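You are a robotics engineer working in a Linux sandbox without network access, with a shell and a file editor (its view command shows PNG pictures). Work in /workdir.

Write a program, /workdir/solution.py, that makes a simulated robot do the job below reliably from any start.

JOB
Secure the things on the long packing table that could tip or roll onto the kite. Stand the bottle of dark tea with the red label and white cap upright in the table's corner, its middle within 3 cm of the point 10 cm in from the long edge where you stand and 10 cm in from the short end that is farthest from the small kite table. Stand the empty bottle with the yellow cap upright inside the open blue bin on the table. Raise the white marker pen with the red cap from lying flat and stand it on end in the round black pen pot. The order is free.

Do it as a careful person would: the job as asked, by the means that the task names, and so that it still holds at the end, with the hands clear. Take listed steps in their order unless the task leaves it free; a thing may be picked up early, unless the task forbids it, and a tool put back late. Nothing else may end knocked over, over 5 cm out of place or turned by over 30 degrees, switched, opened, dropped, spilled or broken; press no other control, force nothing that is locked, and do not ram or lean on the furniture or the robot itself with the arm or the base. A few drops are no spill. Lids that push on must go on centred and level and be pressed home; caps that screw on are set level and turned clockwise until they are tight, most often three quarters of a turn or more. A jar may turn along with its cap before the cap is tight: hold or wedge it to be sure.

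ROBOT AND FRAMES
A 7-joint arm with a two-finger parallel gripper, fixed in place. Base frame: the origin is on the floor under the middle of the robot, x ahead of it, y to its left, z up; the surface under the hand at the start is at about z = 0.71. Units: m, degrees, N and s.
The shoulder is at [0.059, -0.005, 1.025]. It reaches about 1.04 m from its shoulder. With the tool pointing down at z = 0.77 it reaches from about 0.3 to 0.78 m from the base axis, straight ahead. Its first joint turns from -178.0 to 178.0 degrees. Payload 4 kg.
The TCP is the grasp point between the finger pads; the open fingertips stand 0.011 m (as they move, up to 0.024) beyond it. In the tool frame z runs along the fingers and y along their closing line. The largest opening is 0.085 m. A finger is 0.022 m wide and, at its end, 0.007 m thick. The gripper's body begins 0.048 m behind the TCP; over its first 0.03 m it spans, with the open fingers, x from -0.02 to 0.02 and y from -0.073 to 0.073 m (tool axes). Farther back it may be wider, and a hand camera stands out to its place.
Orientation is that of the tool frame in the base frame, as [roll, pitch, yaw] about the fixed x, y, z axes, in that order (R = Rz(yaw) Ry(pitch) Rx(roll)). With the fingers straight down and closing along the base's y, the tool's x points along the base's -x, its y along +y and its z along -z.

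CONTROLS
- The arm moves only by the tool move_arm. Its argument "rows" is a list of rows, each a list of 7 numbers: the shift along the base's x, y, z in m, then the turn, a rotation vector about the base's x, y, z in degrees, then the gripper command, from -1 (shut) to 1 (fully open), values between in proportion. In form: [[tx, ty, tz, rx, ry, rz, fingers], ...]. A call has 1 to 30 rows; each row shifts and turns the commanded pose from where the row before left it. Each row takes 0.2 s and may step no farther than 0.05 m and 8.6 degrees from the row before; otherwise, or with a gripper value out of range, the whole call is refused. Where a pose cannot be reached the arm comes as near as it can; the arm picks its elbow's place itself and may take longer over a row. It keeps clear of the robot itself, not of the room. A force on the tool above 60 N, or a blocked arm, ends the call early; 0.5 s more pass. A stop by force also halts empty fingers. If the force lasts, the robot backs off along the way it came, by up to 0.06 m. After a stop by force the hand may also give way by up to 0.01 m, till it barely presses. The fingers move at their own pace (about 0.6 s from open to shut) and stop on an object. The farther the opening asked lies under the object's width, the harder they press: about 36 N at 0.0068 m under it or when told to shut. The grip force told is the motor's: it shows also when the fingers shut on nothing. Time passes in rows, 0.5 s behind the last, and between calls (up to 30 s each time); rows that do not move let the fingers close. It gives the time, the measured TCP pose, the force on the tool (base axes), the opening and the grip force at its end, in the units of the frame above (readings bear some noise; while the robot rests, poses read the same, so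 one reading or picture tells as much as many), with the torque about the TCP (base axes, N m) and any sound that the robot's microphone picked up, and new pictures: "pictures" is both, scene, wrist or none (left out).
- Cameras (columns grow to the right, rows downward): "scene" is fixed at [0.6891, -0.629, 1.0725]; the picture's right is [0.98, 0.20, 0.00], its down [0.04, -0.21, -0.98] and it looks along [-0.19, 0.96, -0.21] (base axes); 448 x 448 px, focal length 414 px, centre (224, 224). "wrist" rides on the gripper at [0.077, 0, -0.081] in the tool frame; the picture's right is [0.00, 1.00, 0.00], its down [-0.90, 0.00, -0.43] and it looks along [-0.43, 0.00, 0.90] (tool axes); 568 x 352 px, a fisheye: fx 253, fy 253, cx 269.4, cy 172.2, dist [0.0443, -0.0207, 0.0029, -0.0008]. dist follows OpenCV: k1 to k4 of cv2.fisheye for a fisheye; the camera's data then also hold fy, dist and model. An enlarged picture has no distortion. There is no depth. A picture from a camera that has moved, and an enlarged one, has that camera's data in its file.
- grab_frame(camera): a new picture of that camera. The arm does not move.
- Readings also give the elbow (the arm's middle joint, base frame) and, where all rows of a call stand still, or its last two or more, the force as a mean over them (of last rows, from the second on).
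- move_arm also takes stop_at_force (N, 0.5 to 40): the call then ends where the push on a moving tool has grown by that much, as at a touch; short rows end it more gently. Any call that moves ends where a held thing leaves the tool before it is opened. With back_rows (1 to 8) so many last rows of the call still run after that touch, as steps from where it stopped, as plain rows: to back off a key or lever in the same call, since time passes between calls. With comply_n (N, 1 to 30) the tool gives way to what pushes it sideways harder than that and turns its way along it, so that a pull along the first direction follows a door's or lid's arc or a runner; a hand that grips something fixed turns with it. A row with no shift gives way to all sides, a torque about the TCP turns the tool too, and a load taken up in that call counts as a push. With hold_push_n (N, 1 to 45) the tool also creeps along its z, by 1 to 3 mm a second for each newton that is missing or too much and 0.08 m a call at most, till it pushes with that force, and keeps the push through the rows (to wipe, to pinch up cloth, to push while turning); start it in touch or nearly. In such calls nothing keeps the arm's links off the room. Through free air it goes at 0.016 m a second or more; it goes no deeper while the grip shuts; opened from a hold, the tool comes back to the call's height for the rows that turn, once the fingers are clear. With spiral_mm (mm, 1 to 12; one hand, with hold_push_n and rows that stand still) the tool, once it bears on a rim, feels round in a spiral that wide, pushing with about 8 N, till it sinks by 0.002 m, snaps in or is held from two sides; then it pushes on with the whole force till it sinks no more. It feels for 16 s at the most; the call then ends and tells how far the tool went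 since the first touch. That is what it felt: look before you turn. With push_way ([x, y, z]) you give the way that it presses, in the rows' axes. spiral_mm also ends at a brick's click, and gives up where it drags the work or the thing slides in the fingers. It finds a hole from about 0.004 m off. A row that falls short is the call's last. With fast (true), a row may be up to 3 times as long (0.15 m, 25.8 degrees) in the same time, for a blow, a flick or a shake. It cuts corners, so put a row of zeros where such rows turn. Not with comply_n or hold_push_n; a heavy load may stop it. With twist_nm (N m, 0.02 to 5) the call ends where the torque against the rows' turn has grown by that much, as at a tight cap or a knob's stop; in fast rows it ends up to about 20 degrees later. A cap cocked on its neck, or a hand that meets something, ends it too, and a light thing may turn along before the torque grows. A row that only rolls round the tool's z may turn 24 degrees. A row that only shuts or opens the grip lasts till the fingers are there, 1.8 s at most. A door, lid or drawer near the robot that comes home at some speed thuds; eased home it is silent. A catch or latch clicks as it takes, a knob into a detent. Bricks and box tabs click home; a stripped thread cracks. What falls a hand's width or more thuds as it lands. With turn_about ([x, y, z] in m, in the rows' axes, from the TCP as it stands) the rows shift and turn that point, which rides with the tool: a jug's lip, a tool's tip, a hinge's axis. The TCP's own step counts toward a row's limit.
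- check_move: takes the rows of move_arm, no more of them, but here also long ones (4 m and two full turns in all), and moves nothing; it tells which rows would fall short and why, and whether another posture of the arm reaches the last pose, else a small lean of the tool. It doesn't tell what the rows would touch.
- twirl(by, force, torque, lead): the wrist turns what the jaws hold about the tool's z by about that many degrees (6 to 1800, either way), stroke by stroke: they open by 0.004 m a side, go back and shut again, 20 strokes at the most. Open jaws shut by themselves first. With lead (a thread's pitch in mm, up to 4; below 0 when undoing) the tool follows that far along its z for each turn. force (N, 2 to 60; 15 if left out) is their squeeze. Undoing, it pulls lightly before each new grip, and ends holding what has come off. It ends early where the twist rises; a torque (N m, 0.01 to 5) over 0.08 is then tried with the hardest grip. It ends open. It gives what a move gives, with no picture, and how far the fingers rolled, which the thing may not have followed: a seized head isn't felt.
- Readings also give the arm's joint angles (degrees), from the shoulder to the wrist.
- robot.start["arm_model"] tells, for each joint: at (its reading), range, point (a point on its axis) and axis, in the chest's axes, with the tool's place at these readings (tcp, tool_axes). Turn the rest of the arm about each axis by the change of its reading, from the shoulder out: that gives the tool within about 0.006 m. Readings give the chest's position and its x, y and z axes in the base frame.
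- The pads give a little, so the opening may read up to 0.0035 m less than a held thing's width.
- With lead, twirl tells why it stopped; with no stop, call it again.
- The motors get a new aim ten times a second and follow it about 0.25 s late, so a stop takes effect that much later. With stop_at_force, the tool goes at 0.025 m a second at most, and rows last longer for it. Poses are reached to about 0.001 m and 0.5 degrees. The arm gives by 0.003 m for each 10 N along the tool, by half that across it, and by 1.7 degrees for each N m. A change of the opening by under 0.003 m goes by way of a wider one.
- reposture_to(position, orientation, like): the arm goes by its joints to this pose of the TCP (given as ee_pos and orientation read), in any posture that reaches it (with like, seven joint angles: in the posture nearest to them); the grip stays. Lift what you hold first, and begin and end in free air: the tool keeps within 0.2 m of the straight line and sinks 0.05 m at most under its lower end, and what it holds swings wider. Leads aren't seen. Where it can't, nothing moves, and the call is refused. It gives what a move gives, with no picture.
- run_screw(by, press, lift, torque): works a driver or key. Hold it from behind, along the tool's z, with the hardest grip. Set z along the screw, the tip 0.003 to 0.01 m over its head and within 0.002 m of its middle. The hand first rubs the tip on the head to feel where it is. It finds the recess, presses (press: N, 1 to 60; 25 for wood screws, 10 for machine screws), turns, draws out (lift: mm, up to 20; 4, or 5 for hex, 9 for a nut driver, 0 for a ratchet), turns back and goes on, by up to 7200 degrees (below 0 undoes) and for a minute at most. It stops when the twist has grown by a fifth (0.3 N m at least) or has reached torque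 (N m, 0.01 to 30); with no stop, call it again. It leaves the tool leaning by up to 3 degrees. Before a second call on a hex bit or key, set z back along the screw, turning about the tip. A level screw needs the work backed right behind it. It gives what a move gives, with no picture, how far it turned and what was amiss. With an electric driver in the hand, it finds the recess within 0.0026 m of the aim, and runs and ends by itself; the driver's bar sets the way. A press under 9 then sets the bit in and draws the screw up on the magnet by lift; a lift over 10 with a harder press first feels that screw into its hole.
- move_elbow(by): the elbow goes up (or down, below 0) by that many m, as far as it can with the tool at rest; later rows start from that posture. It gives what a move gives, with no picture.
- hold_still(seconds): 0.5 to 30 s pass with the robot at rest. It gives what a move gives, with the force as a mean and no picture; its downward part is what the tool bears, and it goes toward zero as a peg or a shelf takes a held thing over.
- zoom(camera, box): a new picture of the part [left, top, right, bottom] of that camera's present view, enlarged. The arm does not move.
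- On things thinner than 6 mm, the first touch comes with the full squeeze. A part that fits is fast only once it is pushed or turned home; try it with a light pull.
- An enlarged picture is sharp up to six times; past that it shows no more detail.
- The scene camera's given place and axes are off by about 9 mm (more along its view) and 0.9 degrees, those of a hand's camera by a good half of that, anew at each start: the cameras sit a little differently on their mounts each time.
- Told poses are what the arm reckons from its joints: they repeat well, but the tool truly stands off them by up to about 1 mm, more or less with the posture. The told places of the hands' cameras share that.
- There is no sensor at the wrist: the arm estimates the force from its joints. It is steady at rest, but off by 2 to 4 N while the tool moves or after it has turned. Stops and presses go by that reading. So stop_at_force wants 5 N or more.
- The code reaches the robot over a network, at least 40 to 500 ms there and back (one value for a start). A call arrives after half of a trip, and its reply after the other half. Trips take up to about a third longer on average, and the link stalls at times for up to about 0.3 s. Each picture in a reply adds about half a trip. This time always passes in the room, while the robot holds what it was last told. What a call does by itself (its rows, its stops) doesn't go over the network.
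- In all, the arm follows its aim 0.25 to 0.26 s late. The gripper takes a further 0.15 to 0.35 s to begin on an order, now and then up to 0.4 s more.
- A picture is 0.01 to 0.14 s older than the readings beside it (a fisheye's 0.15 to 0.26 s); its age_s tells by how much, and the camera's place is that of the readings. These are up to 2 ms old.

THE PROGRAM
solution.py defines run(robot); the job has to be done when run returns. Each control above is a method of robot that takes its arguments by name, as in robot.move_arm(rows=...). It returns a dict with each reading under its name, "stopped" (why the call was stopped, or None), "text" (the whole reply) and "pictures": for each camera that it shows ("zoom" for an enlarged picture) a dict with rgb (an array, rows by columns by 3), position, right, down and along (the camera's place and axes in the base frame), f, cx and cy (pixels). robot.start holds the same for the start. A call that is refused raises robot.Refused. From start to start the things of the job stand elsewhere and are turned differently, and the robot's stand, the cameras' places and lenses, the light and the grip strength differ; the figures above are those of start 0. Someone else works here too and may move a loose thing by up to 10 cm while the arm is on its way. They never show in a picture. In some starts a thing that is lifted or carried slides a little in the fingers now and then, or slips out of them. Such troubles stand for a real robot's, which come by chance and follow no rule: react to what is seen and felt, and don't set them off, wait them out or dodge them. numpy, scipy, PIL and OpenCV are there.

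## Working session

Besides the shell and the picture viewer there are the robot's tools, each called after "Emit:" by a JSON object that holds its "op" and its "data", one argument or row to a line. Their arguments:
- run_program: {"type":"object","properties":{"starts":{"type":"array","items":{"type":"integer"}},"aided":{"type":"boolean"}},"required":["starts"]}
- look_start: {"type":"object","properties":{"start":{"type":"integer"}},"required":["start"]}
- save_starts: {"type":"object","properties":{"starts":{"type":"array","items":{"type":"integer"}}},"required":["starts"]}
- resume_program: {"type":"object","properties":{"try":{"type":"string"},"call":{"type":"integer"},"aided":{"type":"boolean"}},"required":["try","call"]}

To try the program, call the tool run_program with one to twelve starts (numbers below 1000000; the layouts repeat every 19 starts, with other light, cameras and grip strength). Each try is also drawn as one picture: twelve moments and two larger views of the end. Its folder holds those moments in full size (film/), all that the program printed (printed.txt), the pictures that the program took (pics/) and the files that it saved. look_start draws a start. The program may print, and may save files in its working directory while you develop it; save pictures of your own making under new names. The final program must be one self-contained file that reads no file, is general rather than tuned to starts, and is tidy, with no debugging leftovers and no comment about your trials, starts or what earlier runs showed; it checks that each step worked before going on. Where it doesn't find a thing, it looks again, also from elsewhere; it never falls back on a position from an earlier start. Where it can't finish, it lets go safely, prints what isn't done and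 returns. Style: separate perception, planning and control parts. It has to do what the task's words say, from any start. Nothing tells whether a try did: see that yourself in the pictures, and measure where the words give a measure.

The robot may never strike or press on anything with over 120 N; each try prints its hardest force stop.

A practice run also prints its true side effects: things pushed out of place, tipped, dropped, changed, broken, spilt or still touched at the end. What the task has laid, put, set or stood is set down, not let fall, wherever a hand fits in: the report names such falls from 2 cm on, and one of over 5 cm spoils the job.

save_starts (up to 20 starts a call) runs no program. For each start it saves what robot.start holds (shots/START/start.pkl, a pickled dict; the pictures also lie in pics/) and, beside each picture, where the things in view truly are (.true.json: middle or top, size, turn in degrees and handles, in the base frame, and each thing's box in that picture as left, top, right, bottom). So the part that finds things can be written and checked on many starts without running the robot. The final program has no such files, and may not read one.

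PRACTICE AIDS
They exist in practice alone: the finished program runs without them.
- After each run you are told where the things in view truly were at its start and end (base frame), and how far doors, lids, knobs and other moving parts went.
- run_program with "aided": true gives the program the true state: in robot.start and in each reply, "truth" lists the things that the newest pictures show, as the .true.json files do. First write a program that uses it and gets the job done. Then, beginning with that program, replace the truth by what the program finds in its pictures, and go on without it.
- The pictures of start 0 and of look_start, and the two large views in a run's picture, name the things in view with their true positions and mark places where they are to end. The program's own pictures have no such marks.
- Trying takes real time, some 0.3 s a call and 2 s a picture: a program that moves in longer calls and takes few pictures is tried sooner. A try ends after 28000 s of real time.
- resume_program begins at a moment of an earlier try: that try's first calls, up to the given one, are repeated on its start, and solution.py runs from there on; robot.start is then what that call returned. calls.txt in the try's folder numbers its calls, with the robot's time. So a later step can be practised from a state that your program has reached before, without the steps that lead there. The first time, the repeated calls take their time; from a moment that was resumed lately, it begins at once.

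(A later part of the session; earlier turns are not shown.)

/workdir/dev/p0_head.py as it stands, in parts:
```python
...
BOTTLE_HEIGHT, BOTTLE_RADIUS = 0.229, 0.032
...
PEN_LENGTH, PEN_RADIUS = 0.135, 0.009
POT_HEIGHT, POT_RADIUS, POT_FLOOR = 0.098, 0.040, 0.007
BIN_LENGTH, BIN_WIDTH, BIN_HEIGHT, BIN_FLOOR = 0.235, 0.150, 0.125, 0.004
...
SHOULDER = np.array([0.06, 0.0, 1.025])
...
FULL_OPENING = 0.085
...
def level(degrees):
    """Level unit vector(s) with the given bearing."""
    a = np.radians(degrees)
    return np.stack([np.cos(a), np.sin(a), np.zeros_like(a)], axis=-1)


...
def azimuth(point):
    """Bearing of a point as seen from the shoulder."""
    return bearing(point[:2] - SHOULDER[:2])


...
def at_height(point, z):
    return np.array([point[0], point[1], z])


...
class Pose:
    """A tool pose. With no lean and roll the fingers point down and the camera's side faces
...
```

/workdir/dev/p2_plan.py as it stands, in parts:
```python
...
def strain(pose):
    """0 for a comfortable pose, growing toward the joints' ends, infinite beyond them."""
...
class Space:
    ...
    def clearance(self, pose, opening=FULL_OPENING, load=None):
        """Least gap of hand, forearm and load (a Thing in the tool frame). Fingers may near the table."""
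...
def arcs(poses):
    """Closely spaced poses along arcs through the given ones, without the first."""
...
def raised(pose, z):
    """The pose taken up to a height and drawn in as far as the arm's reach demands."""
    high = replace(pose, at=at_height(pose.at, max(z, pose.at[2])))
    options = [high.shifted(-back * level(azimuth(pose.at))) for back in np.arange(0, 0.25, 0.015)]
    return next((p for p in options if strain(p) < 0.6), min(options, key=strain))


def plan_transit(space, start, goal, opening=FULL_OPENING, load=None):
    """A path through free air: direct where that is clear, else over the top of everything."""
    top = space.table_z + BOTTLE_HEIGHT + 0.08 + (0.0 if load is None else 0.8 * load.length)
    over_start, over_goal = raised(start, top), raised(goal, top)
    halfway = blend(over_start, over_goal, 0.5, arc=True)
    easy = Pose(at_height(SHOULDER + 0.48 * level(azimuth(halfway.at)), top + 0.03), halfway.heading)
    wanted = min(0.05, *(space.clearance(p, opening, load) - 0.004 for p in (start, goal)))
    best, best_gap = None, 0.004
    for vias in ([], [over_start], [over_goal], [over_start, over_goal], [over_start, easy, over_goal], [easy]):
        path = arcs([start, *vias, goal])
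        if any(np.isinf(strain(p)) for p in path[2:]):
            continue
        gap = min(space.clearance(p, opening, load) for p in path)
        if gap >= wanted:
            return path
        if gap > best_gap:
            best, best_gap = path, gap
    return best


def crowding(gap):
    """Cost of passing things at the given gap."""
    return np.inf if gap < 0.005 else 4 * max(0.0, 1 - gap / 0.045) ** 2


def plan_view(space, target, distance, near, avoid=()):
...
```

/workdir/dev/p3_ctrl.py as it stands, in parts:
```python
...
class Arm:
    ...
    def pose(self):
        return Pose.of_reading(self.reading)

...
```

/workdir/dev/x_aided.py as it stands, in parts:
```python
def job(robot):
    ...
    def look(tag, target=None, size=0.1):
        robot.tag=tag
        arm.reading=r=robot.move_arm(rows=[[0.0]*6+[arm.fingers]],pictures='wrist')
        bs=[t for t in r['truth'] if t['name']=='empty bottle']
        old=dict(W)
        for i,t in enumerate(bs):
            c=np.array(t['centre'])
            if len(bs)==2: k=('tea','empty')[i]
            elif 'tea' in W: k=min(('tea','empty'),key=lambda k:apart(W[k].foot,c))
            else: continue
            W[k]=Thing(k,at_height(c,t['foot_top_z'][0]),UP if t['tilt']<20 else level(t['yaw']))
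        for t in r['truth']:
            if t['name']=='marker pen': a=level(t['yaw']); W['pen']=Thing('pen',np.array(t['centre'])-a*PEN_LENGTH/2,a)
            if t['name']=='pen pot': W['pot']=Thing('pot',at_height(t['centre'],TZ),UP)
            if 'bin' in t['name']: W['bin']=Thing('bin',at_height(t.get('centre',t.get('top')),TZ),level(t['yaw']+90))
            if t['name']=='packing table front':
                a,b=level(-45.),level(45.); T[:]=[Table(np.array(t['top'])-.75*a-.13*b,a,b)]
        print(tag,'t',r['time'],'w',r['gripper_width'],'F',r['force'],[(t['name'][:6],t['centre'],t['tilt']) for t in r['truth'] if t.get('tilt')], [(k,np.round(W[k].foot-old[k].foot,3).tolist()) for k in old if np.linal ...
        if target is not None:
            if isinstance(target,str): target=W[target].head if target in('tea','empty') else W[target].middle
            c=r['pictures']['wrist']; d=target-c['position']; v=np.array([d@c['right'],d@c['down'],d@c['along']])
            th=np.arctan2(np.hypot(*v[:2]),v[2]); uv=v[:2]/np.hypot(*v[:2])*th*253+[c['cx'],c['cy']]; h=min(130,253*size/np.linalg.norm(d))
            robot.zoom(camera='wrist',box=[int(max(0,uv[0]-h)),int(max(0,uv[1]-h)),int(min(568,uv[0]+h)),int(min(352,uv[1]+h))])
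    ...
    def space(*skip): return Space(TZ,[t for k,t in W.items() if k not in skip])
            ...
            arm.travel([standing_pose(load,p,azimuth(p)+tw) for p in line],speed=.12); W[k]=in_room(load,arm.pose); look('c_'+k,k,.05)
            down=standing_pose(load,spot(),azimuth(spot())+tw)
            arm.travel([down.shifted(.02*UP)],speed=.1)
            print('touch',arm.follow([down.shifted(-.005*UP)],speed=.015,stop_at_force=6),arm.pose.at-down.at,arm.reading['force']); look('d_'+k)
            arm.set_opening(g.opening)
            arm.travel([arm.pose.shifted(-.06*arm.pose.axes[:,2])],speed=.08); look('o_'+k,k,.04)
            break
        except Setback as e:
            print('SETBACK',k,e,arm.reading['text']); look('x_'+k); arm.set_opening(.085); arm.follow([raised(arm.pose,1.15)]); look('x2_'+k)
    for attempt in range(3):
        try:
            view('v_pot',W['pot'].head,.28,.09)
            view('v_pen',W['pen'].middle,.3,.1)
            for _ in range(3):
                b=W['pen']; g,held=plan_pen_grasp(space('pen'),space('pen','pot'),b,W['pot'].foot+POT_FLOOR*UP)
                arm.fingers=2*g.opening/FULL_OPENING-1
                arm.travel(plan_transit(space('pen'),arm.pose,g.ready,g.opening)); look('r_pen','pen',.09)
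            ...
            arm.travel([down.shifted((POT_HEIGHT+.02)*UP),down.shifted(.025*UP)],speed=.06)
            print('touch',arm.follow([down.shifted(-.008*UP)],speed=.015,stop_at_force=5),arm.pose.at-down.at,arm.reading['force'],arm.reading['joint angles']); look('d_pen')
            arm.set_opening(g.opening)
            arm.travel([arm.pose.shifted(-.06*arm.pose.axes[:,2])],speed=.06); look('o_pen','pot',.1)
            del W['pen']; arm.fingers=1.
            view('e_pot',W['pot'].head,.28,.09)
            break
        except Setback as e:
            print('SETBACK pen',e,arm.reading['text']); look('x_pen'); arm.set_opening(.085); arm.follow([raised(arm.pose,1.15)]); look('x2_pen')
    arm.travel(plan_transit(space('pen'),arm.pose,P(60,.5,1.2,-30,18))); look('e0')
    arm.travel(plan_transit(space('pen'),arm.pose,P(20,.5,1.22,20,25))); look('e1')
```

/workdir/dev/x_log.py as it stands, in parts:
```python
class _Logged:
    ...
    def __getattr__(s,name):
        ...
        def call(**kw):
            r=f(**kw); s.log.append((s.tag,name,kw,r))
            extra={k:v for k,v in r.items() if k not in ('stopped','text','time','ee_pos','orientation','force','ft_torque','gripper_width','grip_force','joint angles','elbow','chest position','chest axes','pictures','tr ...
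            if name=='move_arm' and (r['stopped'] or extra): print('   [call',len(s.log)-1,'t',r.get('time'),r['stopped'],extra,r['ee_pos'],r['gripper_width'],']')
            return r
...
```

```bash
cd /workdir; grep -v -E '^(chest|elbow|orientation|ft_t|grip_f|ee_pos|gripper_w)' runs/004_start0/out.txt | cut -c1-230 | head -60; grep -E 'touch|grasp|stand|call|pen' runs/004_start1/out.txt | cut -c1-230
```

```text
   [call 2 t 8.8 None {"joints allow a turn about the tool's z of": [170.0, -170.0]} [0.4455, 0.2692, 1.2497] 0.0851 ]
s0 t 8.8 w 0.0851 F [0.3, -5.0, 2.7] [] []
   [call 4 t 11.4 None {"joints allow a turn about the tool's z of": [250.0, -120.0]} [0.6141, 0.0785, 1.2005] 0.0851 ]
   [call 5 t 12.1 None {"joints allow a turn about the tool's z of": [250.0, -120.0]} [0.6144, 0.0784, 1.2006] 0.0851 ]
s1 t 12.1 w 0.0851 F [-0.5, -3.0, 3.4] [] []
   [call 7 t 15.4 None {"joints allow a turn about the tool's z of": [280.0, -80.0]} [0.5448, 0.3527, 1.1009] 0.0851 ]
   [call 8 t 16.2 None {"joints allow a turn about the tool's z of": [280.0, -80.0]} [0.5449, 0.3527, 1.1005] 0.0851 ]
s2 t 16.2 w 0.0851 F [0.7, -2.5, 0.9] [] []
   [call 10 t 20.7 None {"joints allow a turn about the tool's z of": [70.0, -240.0]} [0.2376, 0.4877, 1.1999] 0.0851 ]
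   [call 11 t 21.4 None {"joints allow a turn about the tool's z of": [70.0, -240.0]} [0.2377, 0.4885, 1.2006] 0.0851 ]
s3 t 21.4 w 0.0851 F [-0.8, -5.4, 3.3] [] []
   [call 13 t 25.3 None {"joints allow a turn about the tool's z of": [120.0, -260.0]} [0.6469, 0.2001, 1.0678] 0.0851 ]
   [call 14 t 26.1 None {"joints allow a turn about the tool's z of": [120.0, -260.0]} [0.6468, 0.2002, 1.0678] 0.0851 ]
v_bin t 26.1 w 0.0851 F [-0.7, -3.3, 2.3] [] []
   [call 16 t 29.0 None {"joints allow a turn about the tool's z of": [140.0, -260.0]} [0.429, 0.4052, 1.0654] 0.0851 ]
   [call 17 t 29.7 None {"joints allow a turn about the tool's z of": [140.0, -260.0]} [0.4294, 0.4049, 1.0653] 0.0851 ]
v_empty t 29.7 w 0.0851 F [0.5, -6.2, 2.5] [] []
   [call 19 t 32.8 None {"joints allow a turn about the tool's z of": [220.0, -220.0]} [0.4616, 0.3809, 0.9962] 0.07 ]
   [call 20 t 33.5 None {"joints allow a turn about the tool's z of": [220.0, -220.0]} [0.4615, 0.3811, 0.9962] 0.07 ]
r_empty t 33.5 w 0.07 F [0.8, -2.9, 3.5] [] []
grasp Pose(at=array([0.4729, 0.3909, 0.9378]), heading=43.43648356140517, lean=15, roll=0.0)
   [call 22 t 35.8 None {"joints allow a turn about the tool's z of": [220.0, -220.0]} [0.4727, 0.3906, 0.9378] 0.07 ]
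   [call 23 t 37.6 None {"joints allow a turn about the tool's z of": [220.0, -220.0]} [0.4726, 0.3907, 0.938] 0.0307 ]
   [call 24 t 38.3 None {"joints allow a turn about the tool's z of": [220.0, -220.0]} [0.4726, 0.3906, 0.938] 0.0307 ]
g_empty t 38.3 w 0.0307 F [-0.7, -4.8, 4.2] [] []
   [call 25 t 39.9 None {"joints allow a turn about the tool's z of": [220.0, -220.0]} [0.4729, 0.39, 0.963] 0.0307 ]
   [call 26 t 40.7 None {"joints allow a turn about the tool's z of": [220.0, -220.0]} [0.473, 0.39, 0.9629] 0.0307 ]
l_empty t 40.7 w 0.0307 F [1.1, -3.9, 1.6] [] [('empty', [0.001, -0.001, 0.025])]
   [call 28 t 46.4 None {"joints allow a turn about the tool's z of": [200.0, -200.0]} [0.7013, 0.1355, 0.9752] 0.0307 ]
   [call 29 t 47.1 None {"joints allow a turn about the tool's z of": [200.0, -200.0]} [0.7016, 0.1358, 0.9748] 0.0307 ]
c_empty t 47.1 w 0.0307 F [0.3, -6.3, 2.6] [] []
   [call 31 t 48.4 None {"joints allow a turn about the tool's z of": [210.0, -200.0]} [0.7023, 0.1354, 0.962] 0.0307 ]
   [call 32 t 51.3 stopped in row 11: the force on the tool changed by as much as was asked; the commanded pose now lies on the row's line, as far along as the tool got {"joints allow a turn about the tool's z of": [210.0, -200.0]
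touch stopped in row 11: the force on the tool changed by as much as was asked; the commanded pose now lies on the row's line, as far along as the tool got [ 0.0008 -0.0001 -0.0006] [-0.6, 0.7, 0.5]
   [call 33 t 52.0 None {"joints allow a turn about the tool's z of": [210.0, -200.0]} [0.703, 0.1355, 0.9418] 0.0307 ]
d_empty t 52.0 w 0.0307 F [-0.3, 1.2, 0.3] [] [('empty', [0.001, -0.001, -0.033])]
   [call 34 t 53.8 None {"joints allow a turn about the tool's z of": [210.0, -200.0]} [0.7018, 0.1353, 0.942] 0.0696 ]
   [call 35 t 55.6 None {"joints allow a turn about the tool's z of": [200.0, -190.0]} [0.6876, 0.1325, 0.9998] 0.0696 ]
   [call 36 t 56.3 None {"joints allow a turn about the tool's z of": [200.0, -190.0]} [0.6876, 0.1325, 0.9997] 0.0696 ]
o_empty t 56.3 w 0.0696 F [-0.6, 1.0, -1.3] [] []
   [call 38 t 61.1 None {"joints allow a turn about the tool's z of": [150.0, -210.0]} [0.1562, 0.5435, 1.0662] 0.0696 ]
   [call 39 t 61.9 None {"joints allow a turn about the tool's z of": [150.0, -210.0]} [0.1566, 0.5436, 1.0657] 0.0696 ]
v_corner t 61.9 w 0.0696 F [0.0, 1.6, -1.6] [] []
   [call 41 t 65.2 None {"joints allow a turn about the tool's z of": [190.0, -180.0]} [0.4398, 0.2378, 1.0661] 0.0696 ]
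   [call 42 t 65.9 None {"joints allow a turn about the tool's z of": [190.0, -180.0]} [0.44, 0.2382, 1.0658] 0.0696 ]
v_tea t 65.9 w 0.0696 F [-1.3, 0.6, -0.2] [] []
   [call 44 t 67.6 None {"joints allow a turn about the tool's z of": [230.0, -230.0]} [0.4751, 0.2602, 0.9976] 0.0696 ]
   [call 45 t 68.3 None {"joints allow a turn about the tool's z of": [230.0, -230.0]} [0.4743, 0.2601, 0.9974] 0.0696 ]
r_tea t 68.3 w 0.0696 F [0.9, 0.8, -1.4] [] []
grasp Pose(at=array([0.4786, 0.2627, 0.938 ]), heading=32.11587418224138, lean=5, roll=0.0)
   [call 47 t 70.4 None {"joints allow a turn about the tool's z of": [230.0, -230.0]} [0.479, 0.2626, 0.9381] 0.0696 ]
   [call 48 t 72.2 None {"joints allow a turn about the tool's z of": [230.0, -230.0]} [0.4789, 0.2624, 0.9378] 0.0304 ]
   [call 49 t 72.9 None {"joints allow a turn about the tool's z of": [230.0, -230.0]} [0.4788, 0.2625, 0.9378] 0.0304 ]
g_tea t 72.9 w 0.0304 F [-0.2, 0.9, -0.8] [] []
   [call 50 t 74.5 None {"joints allow a turn about the tool's z of": [230.0, -230.0]} [0.4787, 0.2622, 0.9631] 0.0304 ]
   [call 51 t 75.2 None {"joints allow a turn about the tool's z of": [230.0, -230.0]} [0.4787, 0.2622, 0.963] 0.0304 ]
l_tea t 75.2 w 0.0304 F [0.0, 0.5, -5.4] [] [('tea', [0.0, 0.0, 0.025])]
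   [call 53 t 81.0 None {"joints allow a turn about the tool's z of": [190.0, -200.0]} [0.161, 0.573, 1.0321] 0.0304 ]
   [call 54 t 81.7 None {"joints allow a turn about the tool's z of": [190.0, -200.0]} [0.1612, 0.5736, 1.0313] 0.0304 ]
c_tea t 81.7 w 0.0304 F [-0.3, 1.3, -5.1] [] []
   [call 2 t 9.3 None {"joints allow a turn about the tool's z of": [170.0, -170.0]} [0.4453, 0.2695, 1.2497] 0.0852 ]
   [call 4 t 12.7 None {"joints allow a turn about the tool's z of": [250.0, -120.0]} [0.6147, 0.0775, 1.2003] 0.0852 ]
   [call 5 t 13.7 None {"joints allow a turn about the tool's z of": [250.0, -120.0]} [0.6144, 0.0778, 1.2007] 0.0852 ]
   [call 7 t 18.1 None {"joints allow a turn about the tool's z of": [280.0, -80.0]} [0.5447, 0.3532, 1.0995] 0.0852 ]
   [call 8 t 19.2 None {"joints allow a turn about the tool's z of": [280.0, -80.0]} [0.5451, 0.3529, 1.0997] 0.0852 ]
   [call 10 t 24.5 None {"joints allow a turn about the tool's z of": [70.0, -240.0]} [0.2379, 0.4889, 1.1999] 0.0852 ]
   [call 11 t 25.6 None {"joints allow a turn about the tool's z of": [70.0, -240.0]} [0.2379, 0.4889, 1.1998] 0.0852 ]
   [call 13 t 30.5 None {"joints allow a turn about the tool's z of": [150.0, -210.0]} [0.7324, 0.2403, 1.0671] 0.0852 ]
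   [call 14 t 31.6 None {"joints allow a turn about the tool's z of": [150.0, -210.0]} [0.7322, 0.2404, 1.0676] 0.0852 ]
   [call 16 t 34.6 None {"joints allow a turn about the tool's z of": [190.0, -220.0]} [0.5558, 0.1596, 1.0655] 0.0852 ]
   [call 17 t 35.6 None {"joints allow a turn about the tool's z of": [190.0, -220.0]} [0.5563, 0.1595, 1.0652] 0.0852 ]
   [call 19 t 38.7 None {"joints allow a turn about the tool's z of": [230.0, -230.0]} [0.5692, 0.1375, 0.9895] 0.0701 ]
   [call 20 t 39.7 None {"joints allow a turn about the tool's z of": [230.0, -230.0]} [0.5693, 0.1373, 0.9895] 0.0701 ]
grasp Pose(at=array([0.5981, 0.1462, 0.9372]), heading=15.201336698034147, lean=30, roll=0.0)
   [call 22 t 42.8 None {"joints allow a turn about the tool's z of": [240.0, -230.0]} [0.5984, 0.147, 0.9367] 0.0701 ]
   [call 23 t 44.8 None {"joints allow a turn about the tool's z of": [240.0, -230.0]} [0.5983, 0.1466, 0.9389] 0.0307 ]
   [call 24 t 45.9 None {"joints allow a turn about the tool's z of": [240.0, -230.0]} [0.5983, 0.1466, 0.9389] 0.0307 ]
   [call 25 t 47.9 None {"joints allow a turn about the tool's z of": [230.0, -230.0]} [0.5976, 0.147, 0.9627] 0.0307 ]
   [call 26 t 49.0 None {"joints allow a turn about the tool's z of": [230.0, -230.0]} [0.5977, 0.1469, 0.9623] 0.0307 ]
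   [call 28 t 54.0 None {"joints allow a turn about the tool's z of": [190.0, -180.0]} [0.8135, 0.2191, 1.0604] 0.0307 ]
   [call 29 t 55.1 None {"joints allow a turn about the tool's z of": [190.0, -180.0]} [0.8135, 0.2187, 1.0606] 0.0307 ]
   [call 31 t 58.0 None {"joints allow a turn about the tool's z of": [200.0, -190.0]} [0.8136, 0.2186, 0.9625] 0.0307 ]
   [call 32 t 60.9 stopped in row 10: the force on the tool changed by as much as was asked; the commanded pose now lies on the row's line, as far along as the tool got {"joints allow a turn about the tool's z of": [200.0, -190.0]
touch stopped in row 10: the force on the tool changed by as much as was asked; the commanded pose now lies on the row's line, as far along as the tool got [ 0.0007 -0.0001  0.0034] [2.3, -1.1, 1.4]
   [call 33 t 61.9 None {"joints allow a turn about the tool's z of": [200.0, -190.0]} [0.8141, 0.2185, 0.9463] 0.0307 ]
   [call 34 t 63.9 None {"joints allow a turn about the tool's z of": [200.0, -190.0]} [0.8141, 0.2185, 0.9463] 0.0696 ]
   [call 35 t 65.9 None {"joints allow a turn about the tool's z of": [200.0, -200.0]} [0.7849, 0.2106, 0.9989] 0.0696 ]
   [call 36 t 67.0 None {"joints allow a turn about the tool's z of": [200.0, -200.0]} [0.785, 0.2104, 0.998] 0.0696 ]
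   [call 38 t 72.7 None {"joints allow a turn about the tool's z of": [190.0, -200.0]} [0.2238, 0.5449, 1.0664] 0.0696 ]
   [call 39 t 73.8 None {"joints allow a turn about the tool's z of": [190.0, -200.0]} [0.2245, 0.5446, 1.0657] 0.0696 ]
   [call 41 t 77.5 None {"joints allow a turn about the tool's z of": [210.0, -210.0]} [0.4495, 0.3717, 1.0661] 0.0696 ]
   [call 42 t 78.5 None {"joints allow a turn about the tool's z of": [210.0, -210.0]} [0.4493, 0.3716, 1.0662] 0.0696 ]
   [call 44 t 81.2 None {"joints allow a turn about the tool's z of": [200.0, -200.0]} [0.4791, 0.4, 0.9968] 0.0696 ]
   [call 45 t 82.3 None {"joints allow a turn about the tool's z of": [200.0, -200.0]} [0.4789, 0.3998, 0.9971] 0.0696 ]
grasp Pose(at=array([0.4826, 0.4036, 0.938 ]), heading=43.68388351262964, lean=5, roll=0.0)
   [call 47 t 85.2 None {"joints allow a turn about the tool's z of": [210.0, -210.0]} [0.4824, 0.4042, 0.938] 0.0696 ]
   [call 48 t 87.2 None {"joints allow a turn about the tool's z of": [210.0, -210.0]} [0.4825, 0.4041, 0.9383] 0.0307 ]
   [call 49 t 88.3 None {"joints allow a turn about the tool's z of": [210.0, -210.0]} [0.4825, 0.4041, 0.9383] 0.0307 ]
   [call 50 t 90.3 None {"joints allow a turn about the tool's z of": [200.0, -200.0]} [0.4823, 0.4044, 0.9634] 0.0307 ]
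   [call 51 t 91.4 None {"joints allow a turn about the tool's z of": [200.0, -200.0]} [0.4823, 0.4043, 0.963] 0.0307 ]
   [call 53 t 96.9 None {"joints allow a turn about the tool's z of": [200.0, -200.0]} [0.2324, 0.5732, 1.0047] 0.0307 ]
   [call 54 t 98.0 None {"joints allow a turn about the tool's z of": [200.0, -200.0]} [0.2325, 0.5731, 1.0054] 0.0307 ]
   [call 56 t 100.5 None {"joints allow a turn about the tool's z of": [200.0, -200.0]} [0.2323, 0.5736, 0.9578] 0.0307 ]
   [call 57 t 103.6 stopped in row 11: the force on the tool changed by as much as was asked; the commanded pose now lies on the row's line, as far along as the tool got {"joints allow a turn about the tool's z of": [200.0, -200.0
touch stopped in row 11: the force on the tool changed by as much as was asked; the commanded pose now lies on the row's line, as far along as the tool got [-0.0005  0.0002  0.    ] [-0.2, -0.9, -1.5]
   [call 58 t 104.7 None {"joints allow a turn about the tool's z of": [200.0, -200.0]} [0.2323, 0.5735, 0.9382] 0.0307 ]
   [call 59 t 107.0 None {"joints allow a turn about the tool's z of": [200.0, -200.0]} [0.2325, 0.5728, 0.9385] 0.0701 ]
   [call 60 t 109.2 None {"joints allow a turn about the tool's z of": [200.0, -200.0]} [0.2311, 0.5685, 0.9986] 0.0701 ]
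   [call 61 t 110.2 None {"joints allow a turn about the tool's z of": [200.0, -200.0]} [0.2311, 0.5686, 0.9982] 0.0701 ]
   [call 63 t 113.2 None {"joints allow a turn about the tool's z of": [230.0, -230.0]} [0.2913, 0.4514, 0.9945] 0.0701 ]
   [call 64 t 114.2 None {"joints allow a turn about the tool's z of": [230.0, -230.0]} [0.2911, 0.4514, 0.9944] 0.0701 ]
   [call 66 t 118.3 None {"joints allow a turn about the tool's z of": [190.0, -180.0]} [0.6546, 0.4187, 0.9252] 0.0701 ]
   [call 67 t 119.3 None {"joints allow a turn about the tool's z of": [190.0, -180.0]} [0.6543, 0.4189, 0.925] 0.0701 ]
v_pen t 119.3 w 0.0701 F [-1.6, 1.2, 0.9] [] []
   [call 69 t 124.8 None {"joints allow a turn about the tool's z of": [80.0, -280.0]} [0.651, 0.4773, 0.7841] 0.0319 ]
   [call 70 t 125.8 None {"joints allow a turn about the tool's z of": [80.0, -280.0]} [0.651, 0.4773, 0.7841] 0.0319 ]
r_pen t 125.8 w 0.0319 F [-0.4, 1.9, -0.3] [] []
grasp Pose(at=array([0.6576, 0.482 , 0.7401]), heading=-57.0, lean=10, roll=10) [  44.   80.    0.   21.   12.   72. -105.]
   [call 72 t 129.5 None {"joints allow a turn about the tool's z of": [80.0, -280.0]} [0.6578, 0.4822, 0.7399] 0.0319 ]
   [call 73 t 132.1 None {"joints allow a turn about the tool's z of": [80.0, -280.0]} [0.6577, 0.4834, 0.7409] 0.0204 ]
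   [call 74 t 133.1 None {"joints allow a turn about the tool's z of": [80.0, -280.0]} [0.6579, 0.4828, 0.7402] 0.0204 ]
g_pen t 133.1 w 0.0204 F [-2.1, 1.0, 2.1] [] []
   [call 75 t 135.4 None {"joints allow a turn about the tool's z of": [80.0, -280.0]} [0.6517, 0.4776, 0.7853] 0.0204 ]
   [call 76 t 136.4 None {"joints allow a turn about the tool's z of": [80.0, -280.0]} [0.6506, 0.4776, 0.7851] 0.0204 ]
l_pen t 136.4 w 0.0204 F [0.2, -0.8, 1.7] [] [('pen', [-0.007, -0.005, 0.044])]
stand 0.1922976696925365 Pose(at=array([0.3222, 0.4714, 0.8351]), heading=-57.07827326043448, lean=np.float64(-80.05508115536482), roll=np.float64(0.01879376940562042)) [ 27.  67.   0.  96. -81.  82. -17.]
   [call 78 t 142.9 None {"joints allow a turn about the tool's z of": [140.0, -310.0]} [0.3224, 0.4716, 0.9527] 0.0204 ]
   [call 79 t 143.9 None {"joints allow a turn about the tool's z of": [140.0, -310.0]} [0.3224, 0.4715, 0.9534] 0.0204 ]
c_pen t 143.9 w 0.0204 F [-0.3, 1.0, -0.1] [('marker', [0.31, 0.49, 0.903], 90)] [('pen', [-0.36, 0.156, 0.139])]
   [call 81 t 147.6 None {"joints allow a turn about the tool's z of": [150.0, -300.0]} [0.3225, 0.4714, 0.8602] 0.0204 ]
   [call 82 t 151.1 stopped in row 14: the force on the tool changed by as much as was asked; the commanded pose now lies on the row's line, as far along as the tool got {"joints allow a turn about the tool's z of": [150.0, -290.0
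touch stopped in row 14: the force on the tool changed by as much as was asked; the commanded pose now lies on the row's line, as far along as the tool got [ 0.0004  0.0002 -0.0035] [1.1, -1.6, 2.1] [19.6, 68.4, -10.8, 95.2, -74.6
   [call 83 t 152.2 None {"joints allow a turn about the tool's z of": [150.0, -290.0]} [0.3227, 0.4716, 0.8316] 0.0204 ]
d_pen t 152.2 w 0.0204 F [1.0, -1.8, 2.1] [('marker', [0.309, 0.492, 0.782], 93)] [('pen', [-0.079, 0.014, -0.121])]
   [call 84 t 154.2 None {"joints allow a turn about the tool's z of": [150.0, -290.0]} [0.3226, 0.4715, 0.8316] 0.0319 ]
   [call 85 t 156.6 None {"joints allow a turn about the tool's z of": [150.0, -290.0]} [0.3542, 0.4212, 0.8425] 0.0319 ]
   [call 86 t 157.8 None {"joints allow a turn about the tool's z of": [150.0, -290.0]} [0.354, 0.4214, 0.8424] 0.0319 ]
o_pen t 157.8 w 0.0319 F [0.3, 1.0, 1.5] [('marker', [0.307, 0.495, 0.781], 90)] [('pen', [0.077, -0.104, -0.001])]
   [call 88 t 162.4 None {"joints allow a turn about the tool's z of": [70.0, -320.0]} [0.2877, 0.5242, 0.9951] 0.0852 ]
   [call 89 t 163.5 None {"joints allow a turn about the tool's z of": [70.0, -320.0]} [0.2877, 0.5238, 0.9945] 0.0852 ]
   [call 91 t 168.1 None {"joints allow a turn about the tool's z of": [150.0, -220.0]} [0.3097, 0.4332, 1.1999] 0.0852 ]
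   [call 92 t 169.1 None {"joints allow a turn about the tool's z of": [150.0, -220.0]} [0.3096, 0.4333, 1.1996] 0.0852 ]
   [call 93 t 172.4 None {"joints allow a turn about the tool's z of": [210.0, -150.0]} [0.5304, 0.1708, 1.2202] 0.0852 ]
   [call 94 t 173.4 None {"joints allow a turn about the tool's z of": [210.0, -150.0]} [0.5302, 0.1711, 1.2203] 0.0852 ]
```

View /workdir/runs/004_start1/film.png

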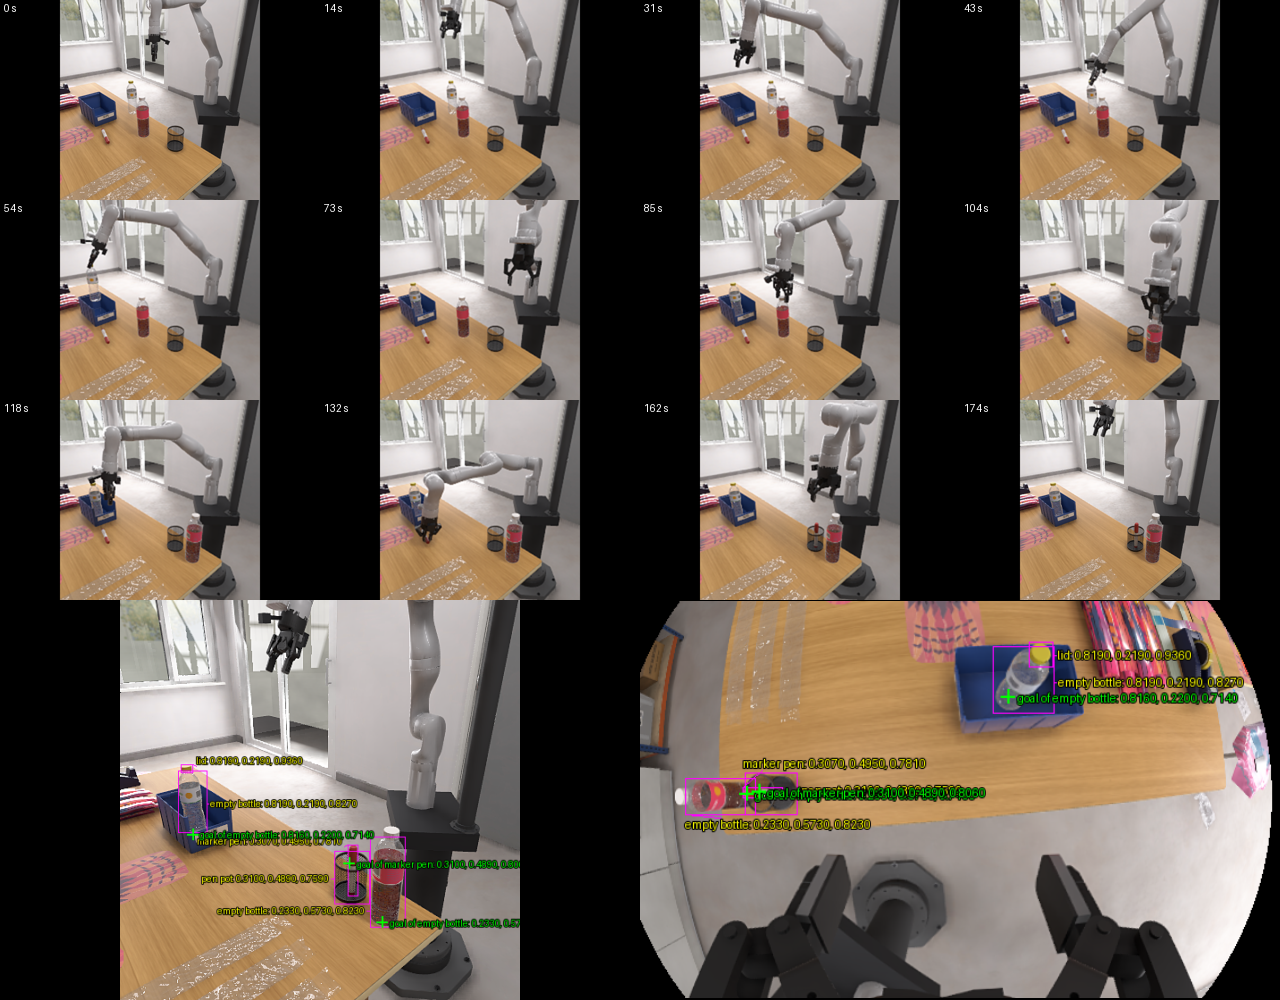

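```bash
cd /workdir; sed -i "s/ and 'mean' not in k}/ and 'mean' not in k and 'joints allow' not in k}/" dev/x_log.py; grep -v -E '^(chest|elbow|orientation|ft_t|grip_f|ee_pos|gripper_w|joints allow|time)|None \{"joints' runs/004_start0/out.txt | sed -n '/v_pen/,$p' | cut -c1-250 | head -24;  grep -E '^touch|^._pen' runs/004_start2/out.txt | sed 's/stopped.*got//' | cut -c1-160
```

```text
v_pen t 97.5 w 0.0703 F [-0.1, -0.6, -0.7] [] []
r_pen t 102.3 w 0.0422 F [-1.7, 2.5, 0.2] [] []
grasp Pose(at=array([0.5374, 0.4853, 0.7388]), heading=138.0, lean=40, roll=-5) [ 29.  79.   0.  36. -40.  79. 124.]
[19.5, 83.3, -39.9, 34.9, 0.6, 74.6, 111.2] Pose(at=array([0.5384, 0.4854, 0.7388]), heading=np.float64(138.35097357518907), lean=np.float64(39.916908725016), roll=np.float64(-5.457013357334873)) [1.3, -0.2, -0.1]
g_pen t 107.7 w 0.0168 F [0.9, 0.2, -0.2] [] []
l_pen t 110.2 w 0.0168 F [1.3, 0.0, -1.2] [('marker', [0.495, 0.521, 0.764], 1)] [('pen', [-0.002, -0.003, 0.045])]
stand 0.6229035754127508 Pose(at=array([0.2778, 0.5066, 0.8402]), heading=-21.16438697431414, lean=np.float64(-50.37752076723185), roll=np.float64(0.3981117442198433)) [ 44.  60.   0.  69. -45.  81. -45.]
SETBACK pen no clear way for the arm time: 110.2
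force: [1.3, 0.0, -1.2]
mean force: [1.26, 0.09, -1.53]
joint angles: [18.5, 78.8, -40.3, 37.8, -0.2, 75.9, 108.7]
x_pen t 111.2 w 0.0168 F [1.4, -0.1, -1.4] [('marker', [0.495, 0.521, 0.764], 1)] []
x2_pen t 117.0 w 0.0848 F [0.9, -0.5, -0.8] [('marker', [0.497, 0.516, 0.719], 18)] [('pen', [-0.0, -0.008, -0.045])]
v_pot t 120.2 w 0.0848 F [0.5, 0.4, -1.2] [('marker', [0.497, 0.516, 0.719], 18)] []
v_pen t 123.7 w 0.0848 F [0.9, -0.1, -1.8] [('marker', [0.497, 0.516, 0.719], 18)] []
r_pen t 126.7 w 0.0422 F [0.9, 0.9, -0.8] [('marker', [0.497, 0.516, 0.719], 18)] []
grasp Pose(at=array([0.5372, 0.4771, 0.7375]), heading=136.0, lean=40, roll=0) [ 29.  81.   0.  31. -38.  84. 117.]
[20.6, 85.4, -41.3, 29.1, 3.1, 80.8, 105.3] Pose(at=array([0.5378, 0.4773, 0.7372]), heading=np.float64(136.09283731703442), lean=np.float64(40.000386735327616), roll=np.float64(0.22981289906656988)) [-0.2, -1.1, 0.2]
g_pen t 132.1 w 0.0168 F [-0.6, -0.8, 0.1] [('marker', [0.497, 0.517, 0.72], 19)] []
l_pen t 134.6 w 0.0168 F [-0.8, -0.8, 0.1] [('marker', [0.497, 0.517, 0.765], 19)] [('pen', [-0.001, -0.001, 0.045])]
stand 0.6187375744086197 Pose(at=array([0.276 , 0.5074, 0.8405]), heading=-21.16438697431414, lean=np.float64(-50.20000000000001), roll=np.float64(0.09999999999999934)) [ 44.  60.   0.  69. -45.  81. -45.]
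SETBACK pen no clear way for the arm time: 134.6
force: [-0.8, -0.8, 0.1]
mean force: [-0.79, -0.91, 0.02]
touch  [ 0.0009  0.0001 -0.0002] [-1.4, -1.7, 0.0]
touch  [ 0.     -0.0001  0.    ] [0.8, 0.4, -3.3]
v_pen t 131.9 w 0.0704 F [-0.3, 2.3, 0.2] [] []
r_pen t 137.5 w 0.0423 F [0.2, 2.3, 2.5] [] []
g_pen t 145.0 w 0.0201 F [-0.5, -1.2, -0.9] [('marker', [0.503, 0.395, 0.719], 1)] []
l_pen t 148.6 w 0.0201 F [-2.1, -1.1, -0.2] [('marker', [0.503, 0.394, 0.766], 1)] [('pen', [0.0, -0.001, 0.047])]
c_pen t 159.2 w 0.0201 F [-0.1, -4.6, -6.7] [('marker', [0.319, 0.313, 0.904], 89)] [('pen', [-0.244, -0.126, 0.138])]
touch  [-0.0001 -0.0001 -0.0036] [0.7, -1.0, 2.1] [68.5, 46.1, -28.4, 123.7, 78.6, 72.4, 11.1]
d_pen t 168.0 w 0.0201 F [0.5, -0.9, 1.7] [('marker', [0.32, 0.313, 0.782], 90)] [('pen', [0.004, 0.007, -0.122])]
o_pen t 174.0 w 0.0417 F [-1.4, 0.0, 0.5] [('marker', [0.319, 0.312, 0.781], 90)] [('pen', [-0.007, -0.02, -0.001])]
```

```bash
cd /workdir/dev; python3 - <<'E'
s=open('p2_plan.py').read()
a=s.index('def plan_transit'); b=s.index('def crowding')
s=s[:a]+'''def plan_transit(space, start, goal, opening=FULL_OPENING, load=None):
    """A path through free air: direct where that is clear, else over the top of everything."""
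    top = space.table_z + BOTTLE_HEIGHT + 0.08 + (0.0 if load is None else 0.6 * load.length)

    def ways_up(pose):
        over = raised(pose, top)
        easy = Pose(at_height(SHOULDER + 0.5 * level(azimuth(pose.at)), top), pose.heading)
        return [], [over], [easy], [over, easy], [raised(pose, pose.at[2] + 0.08), easy]

    routes = [up + down[::-1] for up, down in itertools.product(ways_up(start), ways_up(goal))]
    paths = sorted((arcs([start, *vias, goal]) for vias in routes), key=len)
    wanted = min(0.05, *(space.clearance(p, opening, load) - 0.004 for p in (start, goal)))
    best, best_gap = None, 0.004
    for path in paths:
        if any(np.isinf(strain(p)) for p in path[2:]):
            continue
        gap = min(space.clearance(p, opening, load) for p in path)
        if gap >= wanted:
            return path
        if gap > best_gap:
            best, best_gap = path, gap
    return best


'''+s[b:]
open('p2_plan.py','w').write(s)
s=open('p0_head.py').read().replace('0.098, 0.040, 0.007','0.098, 0.040, 0.004'); open('p0_head.py','w').write(s)
s=open('x_aided.py').read().replace("print('SETBACK',k,e,arm.reading['text'])","print('SETBACK',k,e)").replace("print('SETBACK pen',e,arm.reading['text'])","print('SETBACK pen',e)")
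s=s.replace("if t.get('tilt')]","if t.get('tilt',0)>1]")
open('x_aided.py','w').write(s)
E
cat p0_head.py p2_plan.py p3_ctrl.py x_aided.py x_log.py > ../solution.py; python3 t_plan.py | cut -c100-| tail -19 | tr '\n' ' '
```

```text
4. 68. 44.] 24 [-0.  0.  1.] 0.17 64. 83. 32.] 28 [-0. -0.  1.] 0.13 80. 28.] 22 [ 0. -0.  1.] 0.19   0.  93. -44.  73. -32.] 25 [ 0. -0.  1.] 0.18  69. 53. 72. 54.] 25 [-0.  0.  1.] 0.18  78. 25.] 25 [0. 0. 1.] 0.18  0.  62. -45.  83. -49.] 23 [ 0. -0.  1.] 0.18 .   0.  70. -53.  71. -53.] 23 [ 0. -0.  1.] 0.21 0.  59.  72.  26.] 27 [ 0. -0.  1.] 0.17   0.  89. -44.  74. -35.] 22 [ 0. -0.  1.] 0.19    0.  68. -45.  82. -46.] 20 [ 0. -0.  1.] 0.17 . 71. 29.] 23 [-0.  0.  1.] 0.21 . 83. 48.] 24 [-0.  0.  1.] 0.21 04.  79.  82.  10.] 26 [0. 0. 1.] 0.28 4.   0.  84. -64.  82. -30.] 23 [0. 0. 1.] 0.13  97. -81.  82. -16.] 21 [0. 0. 1.] 0.19 2.] 31 [ 0. -0.  1.] 0.17 64. 83. 32.] 25 [0. 0. 1.] 0.25    0.  74. -45.  80. -43.] 21 [ 0. -0.  1.] 0.17 
```

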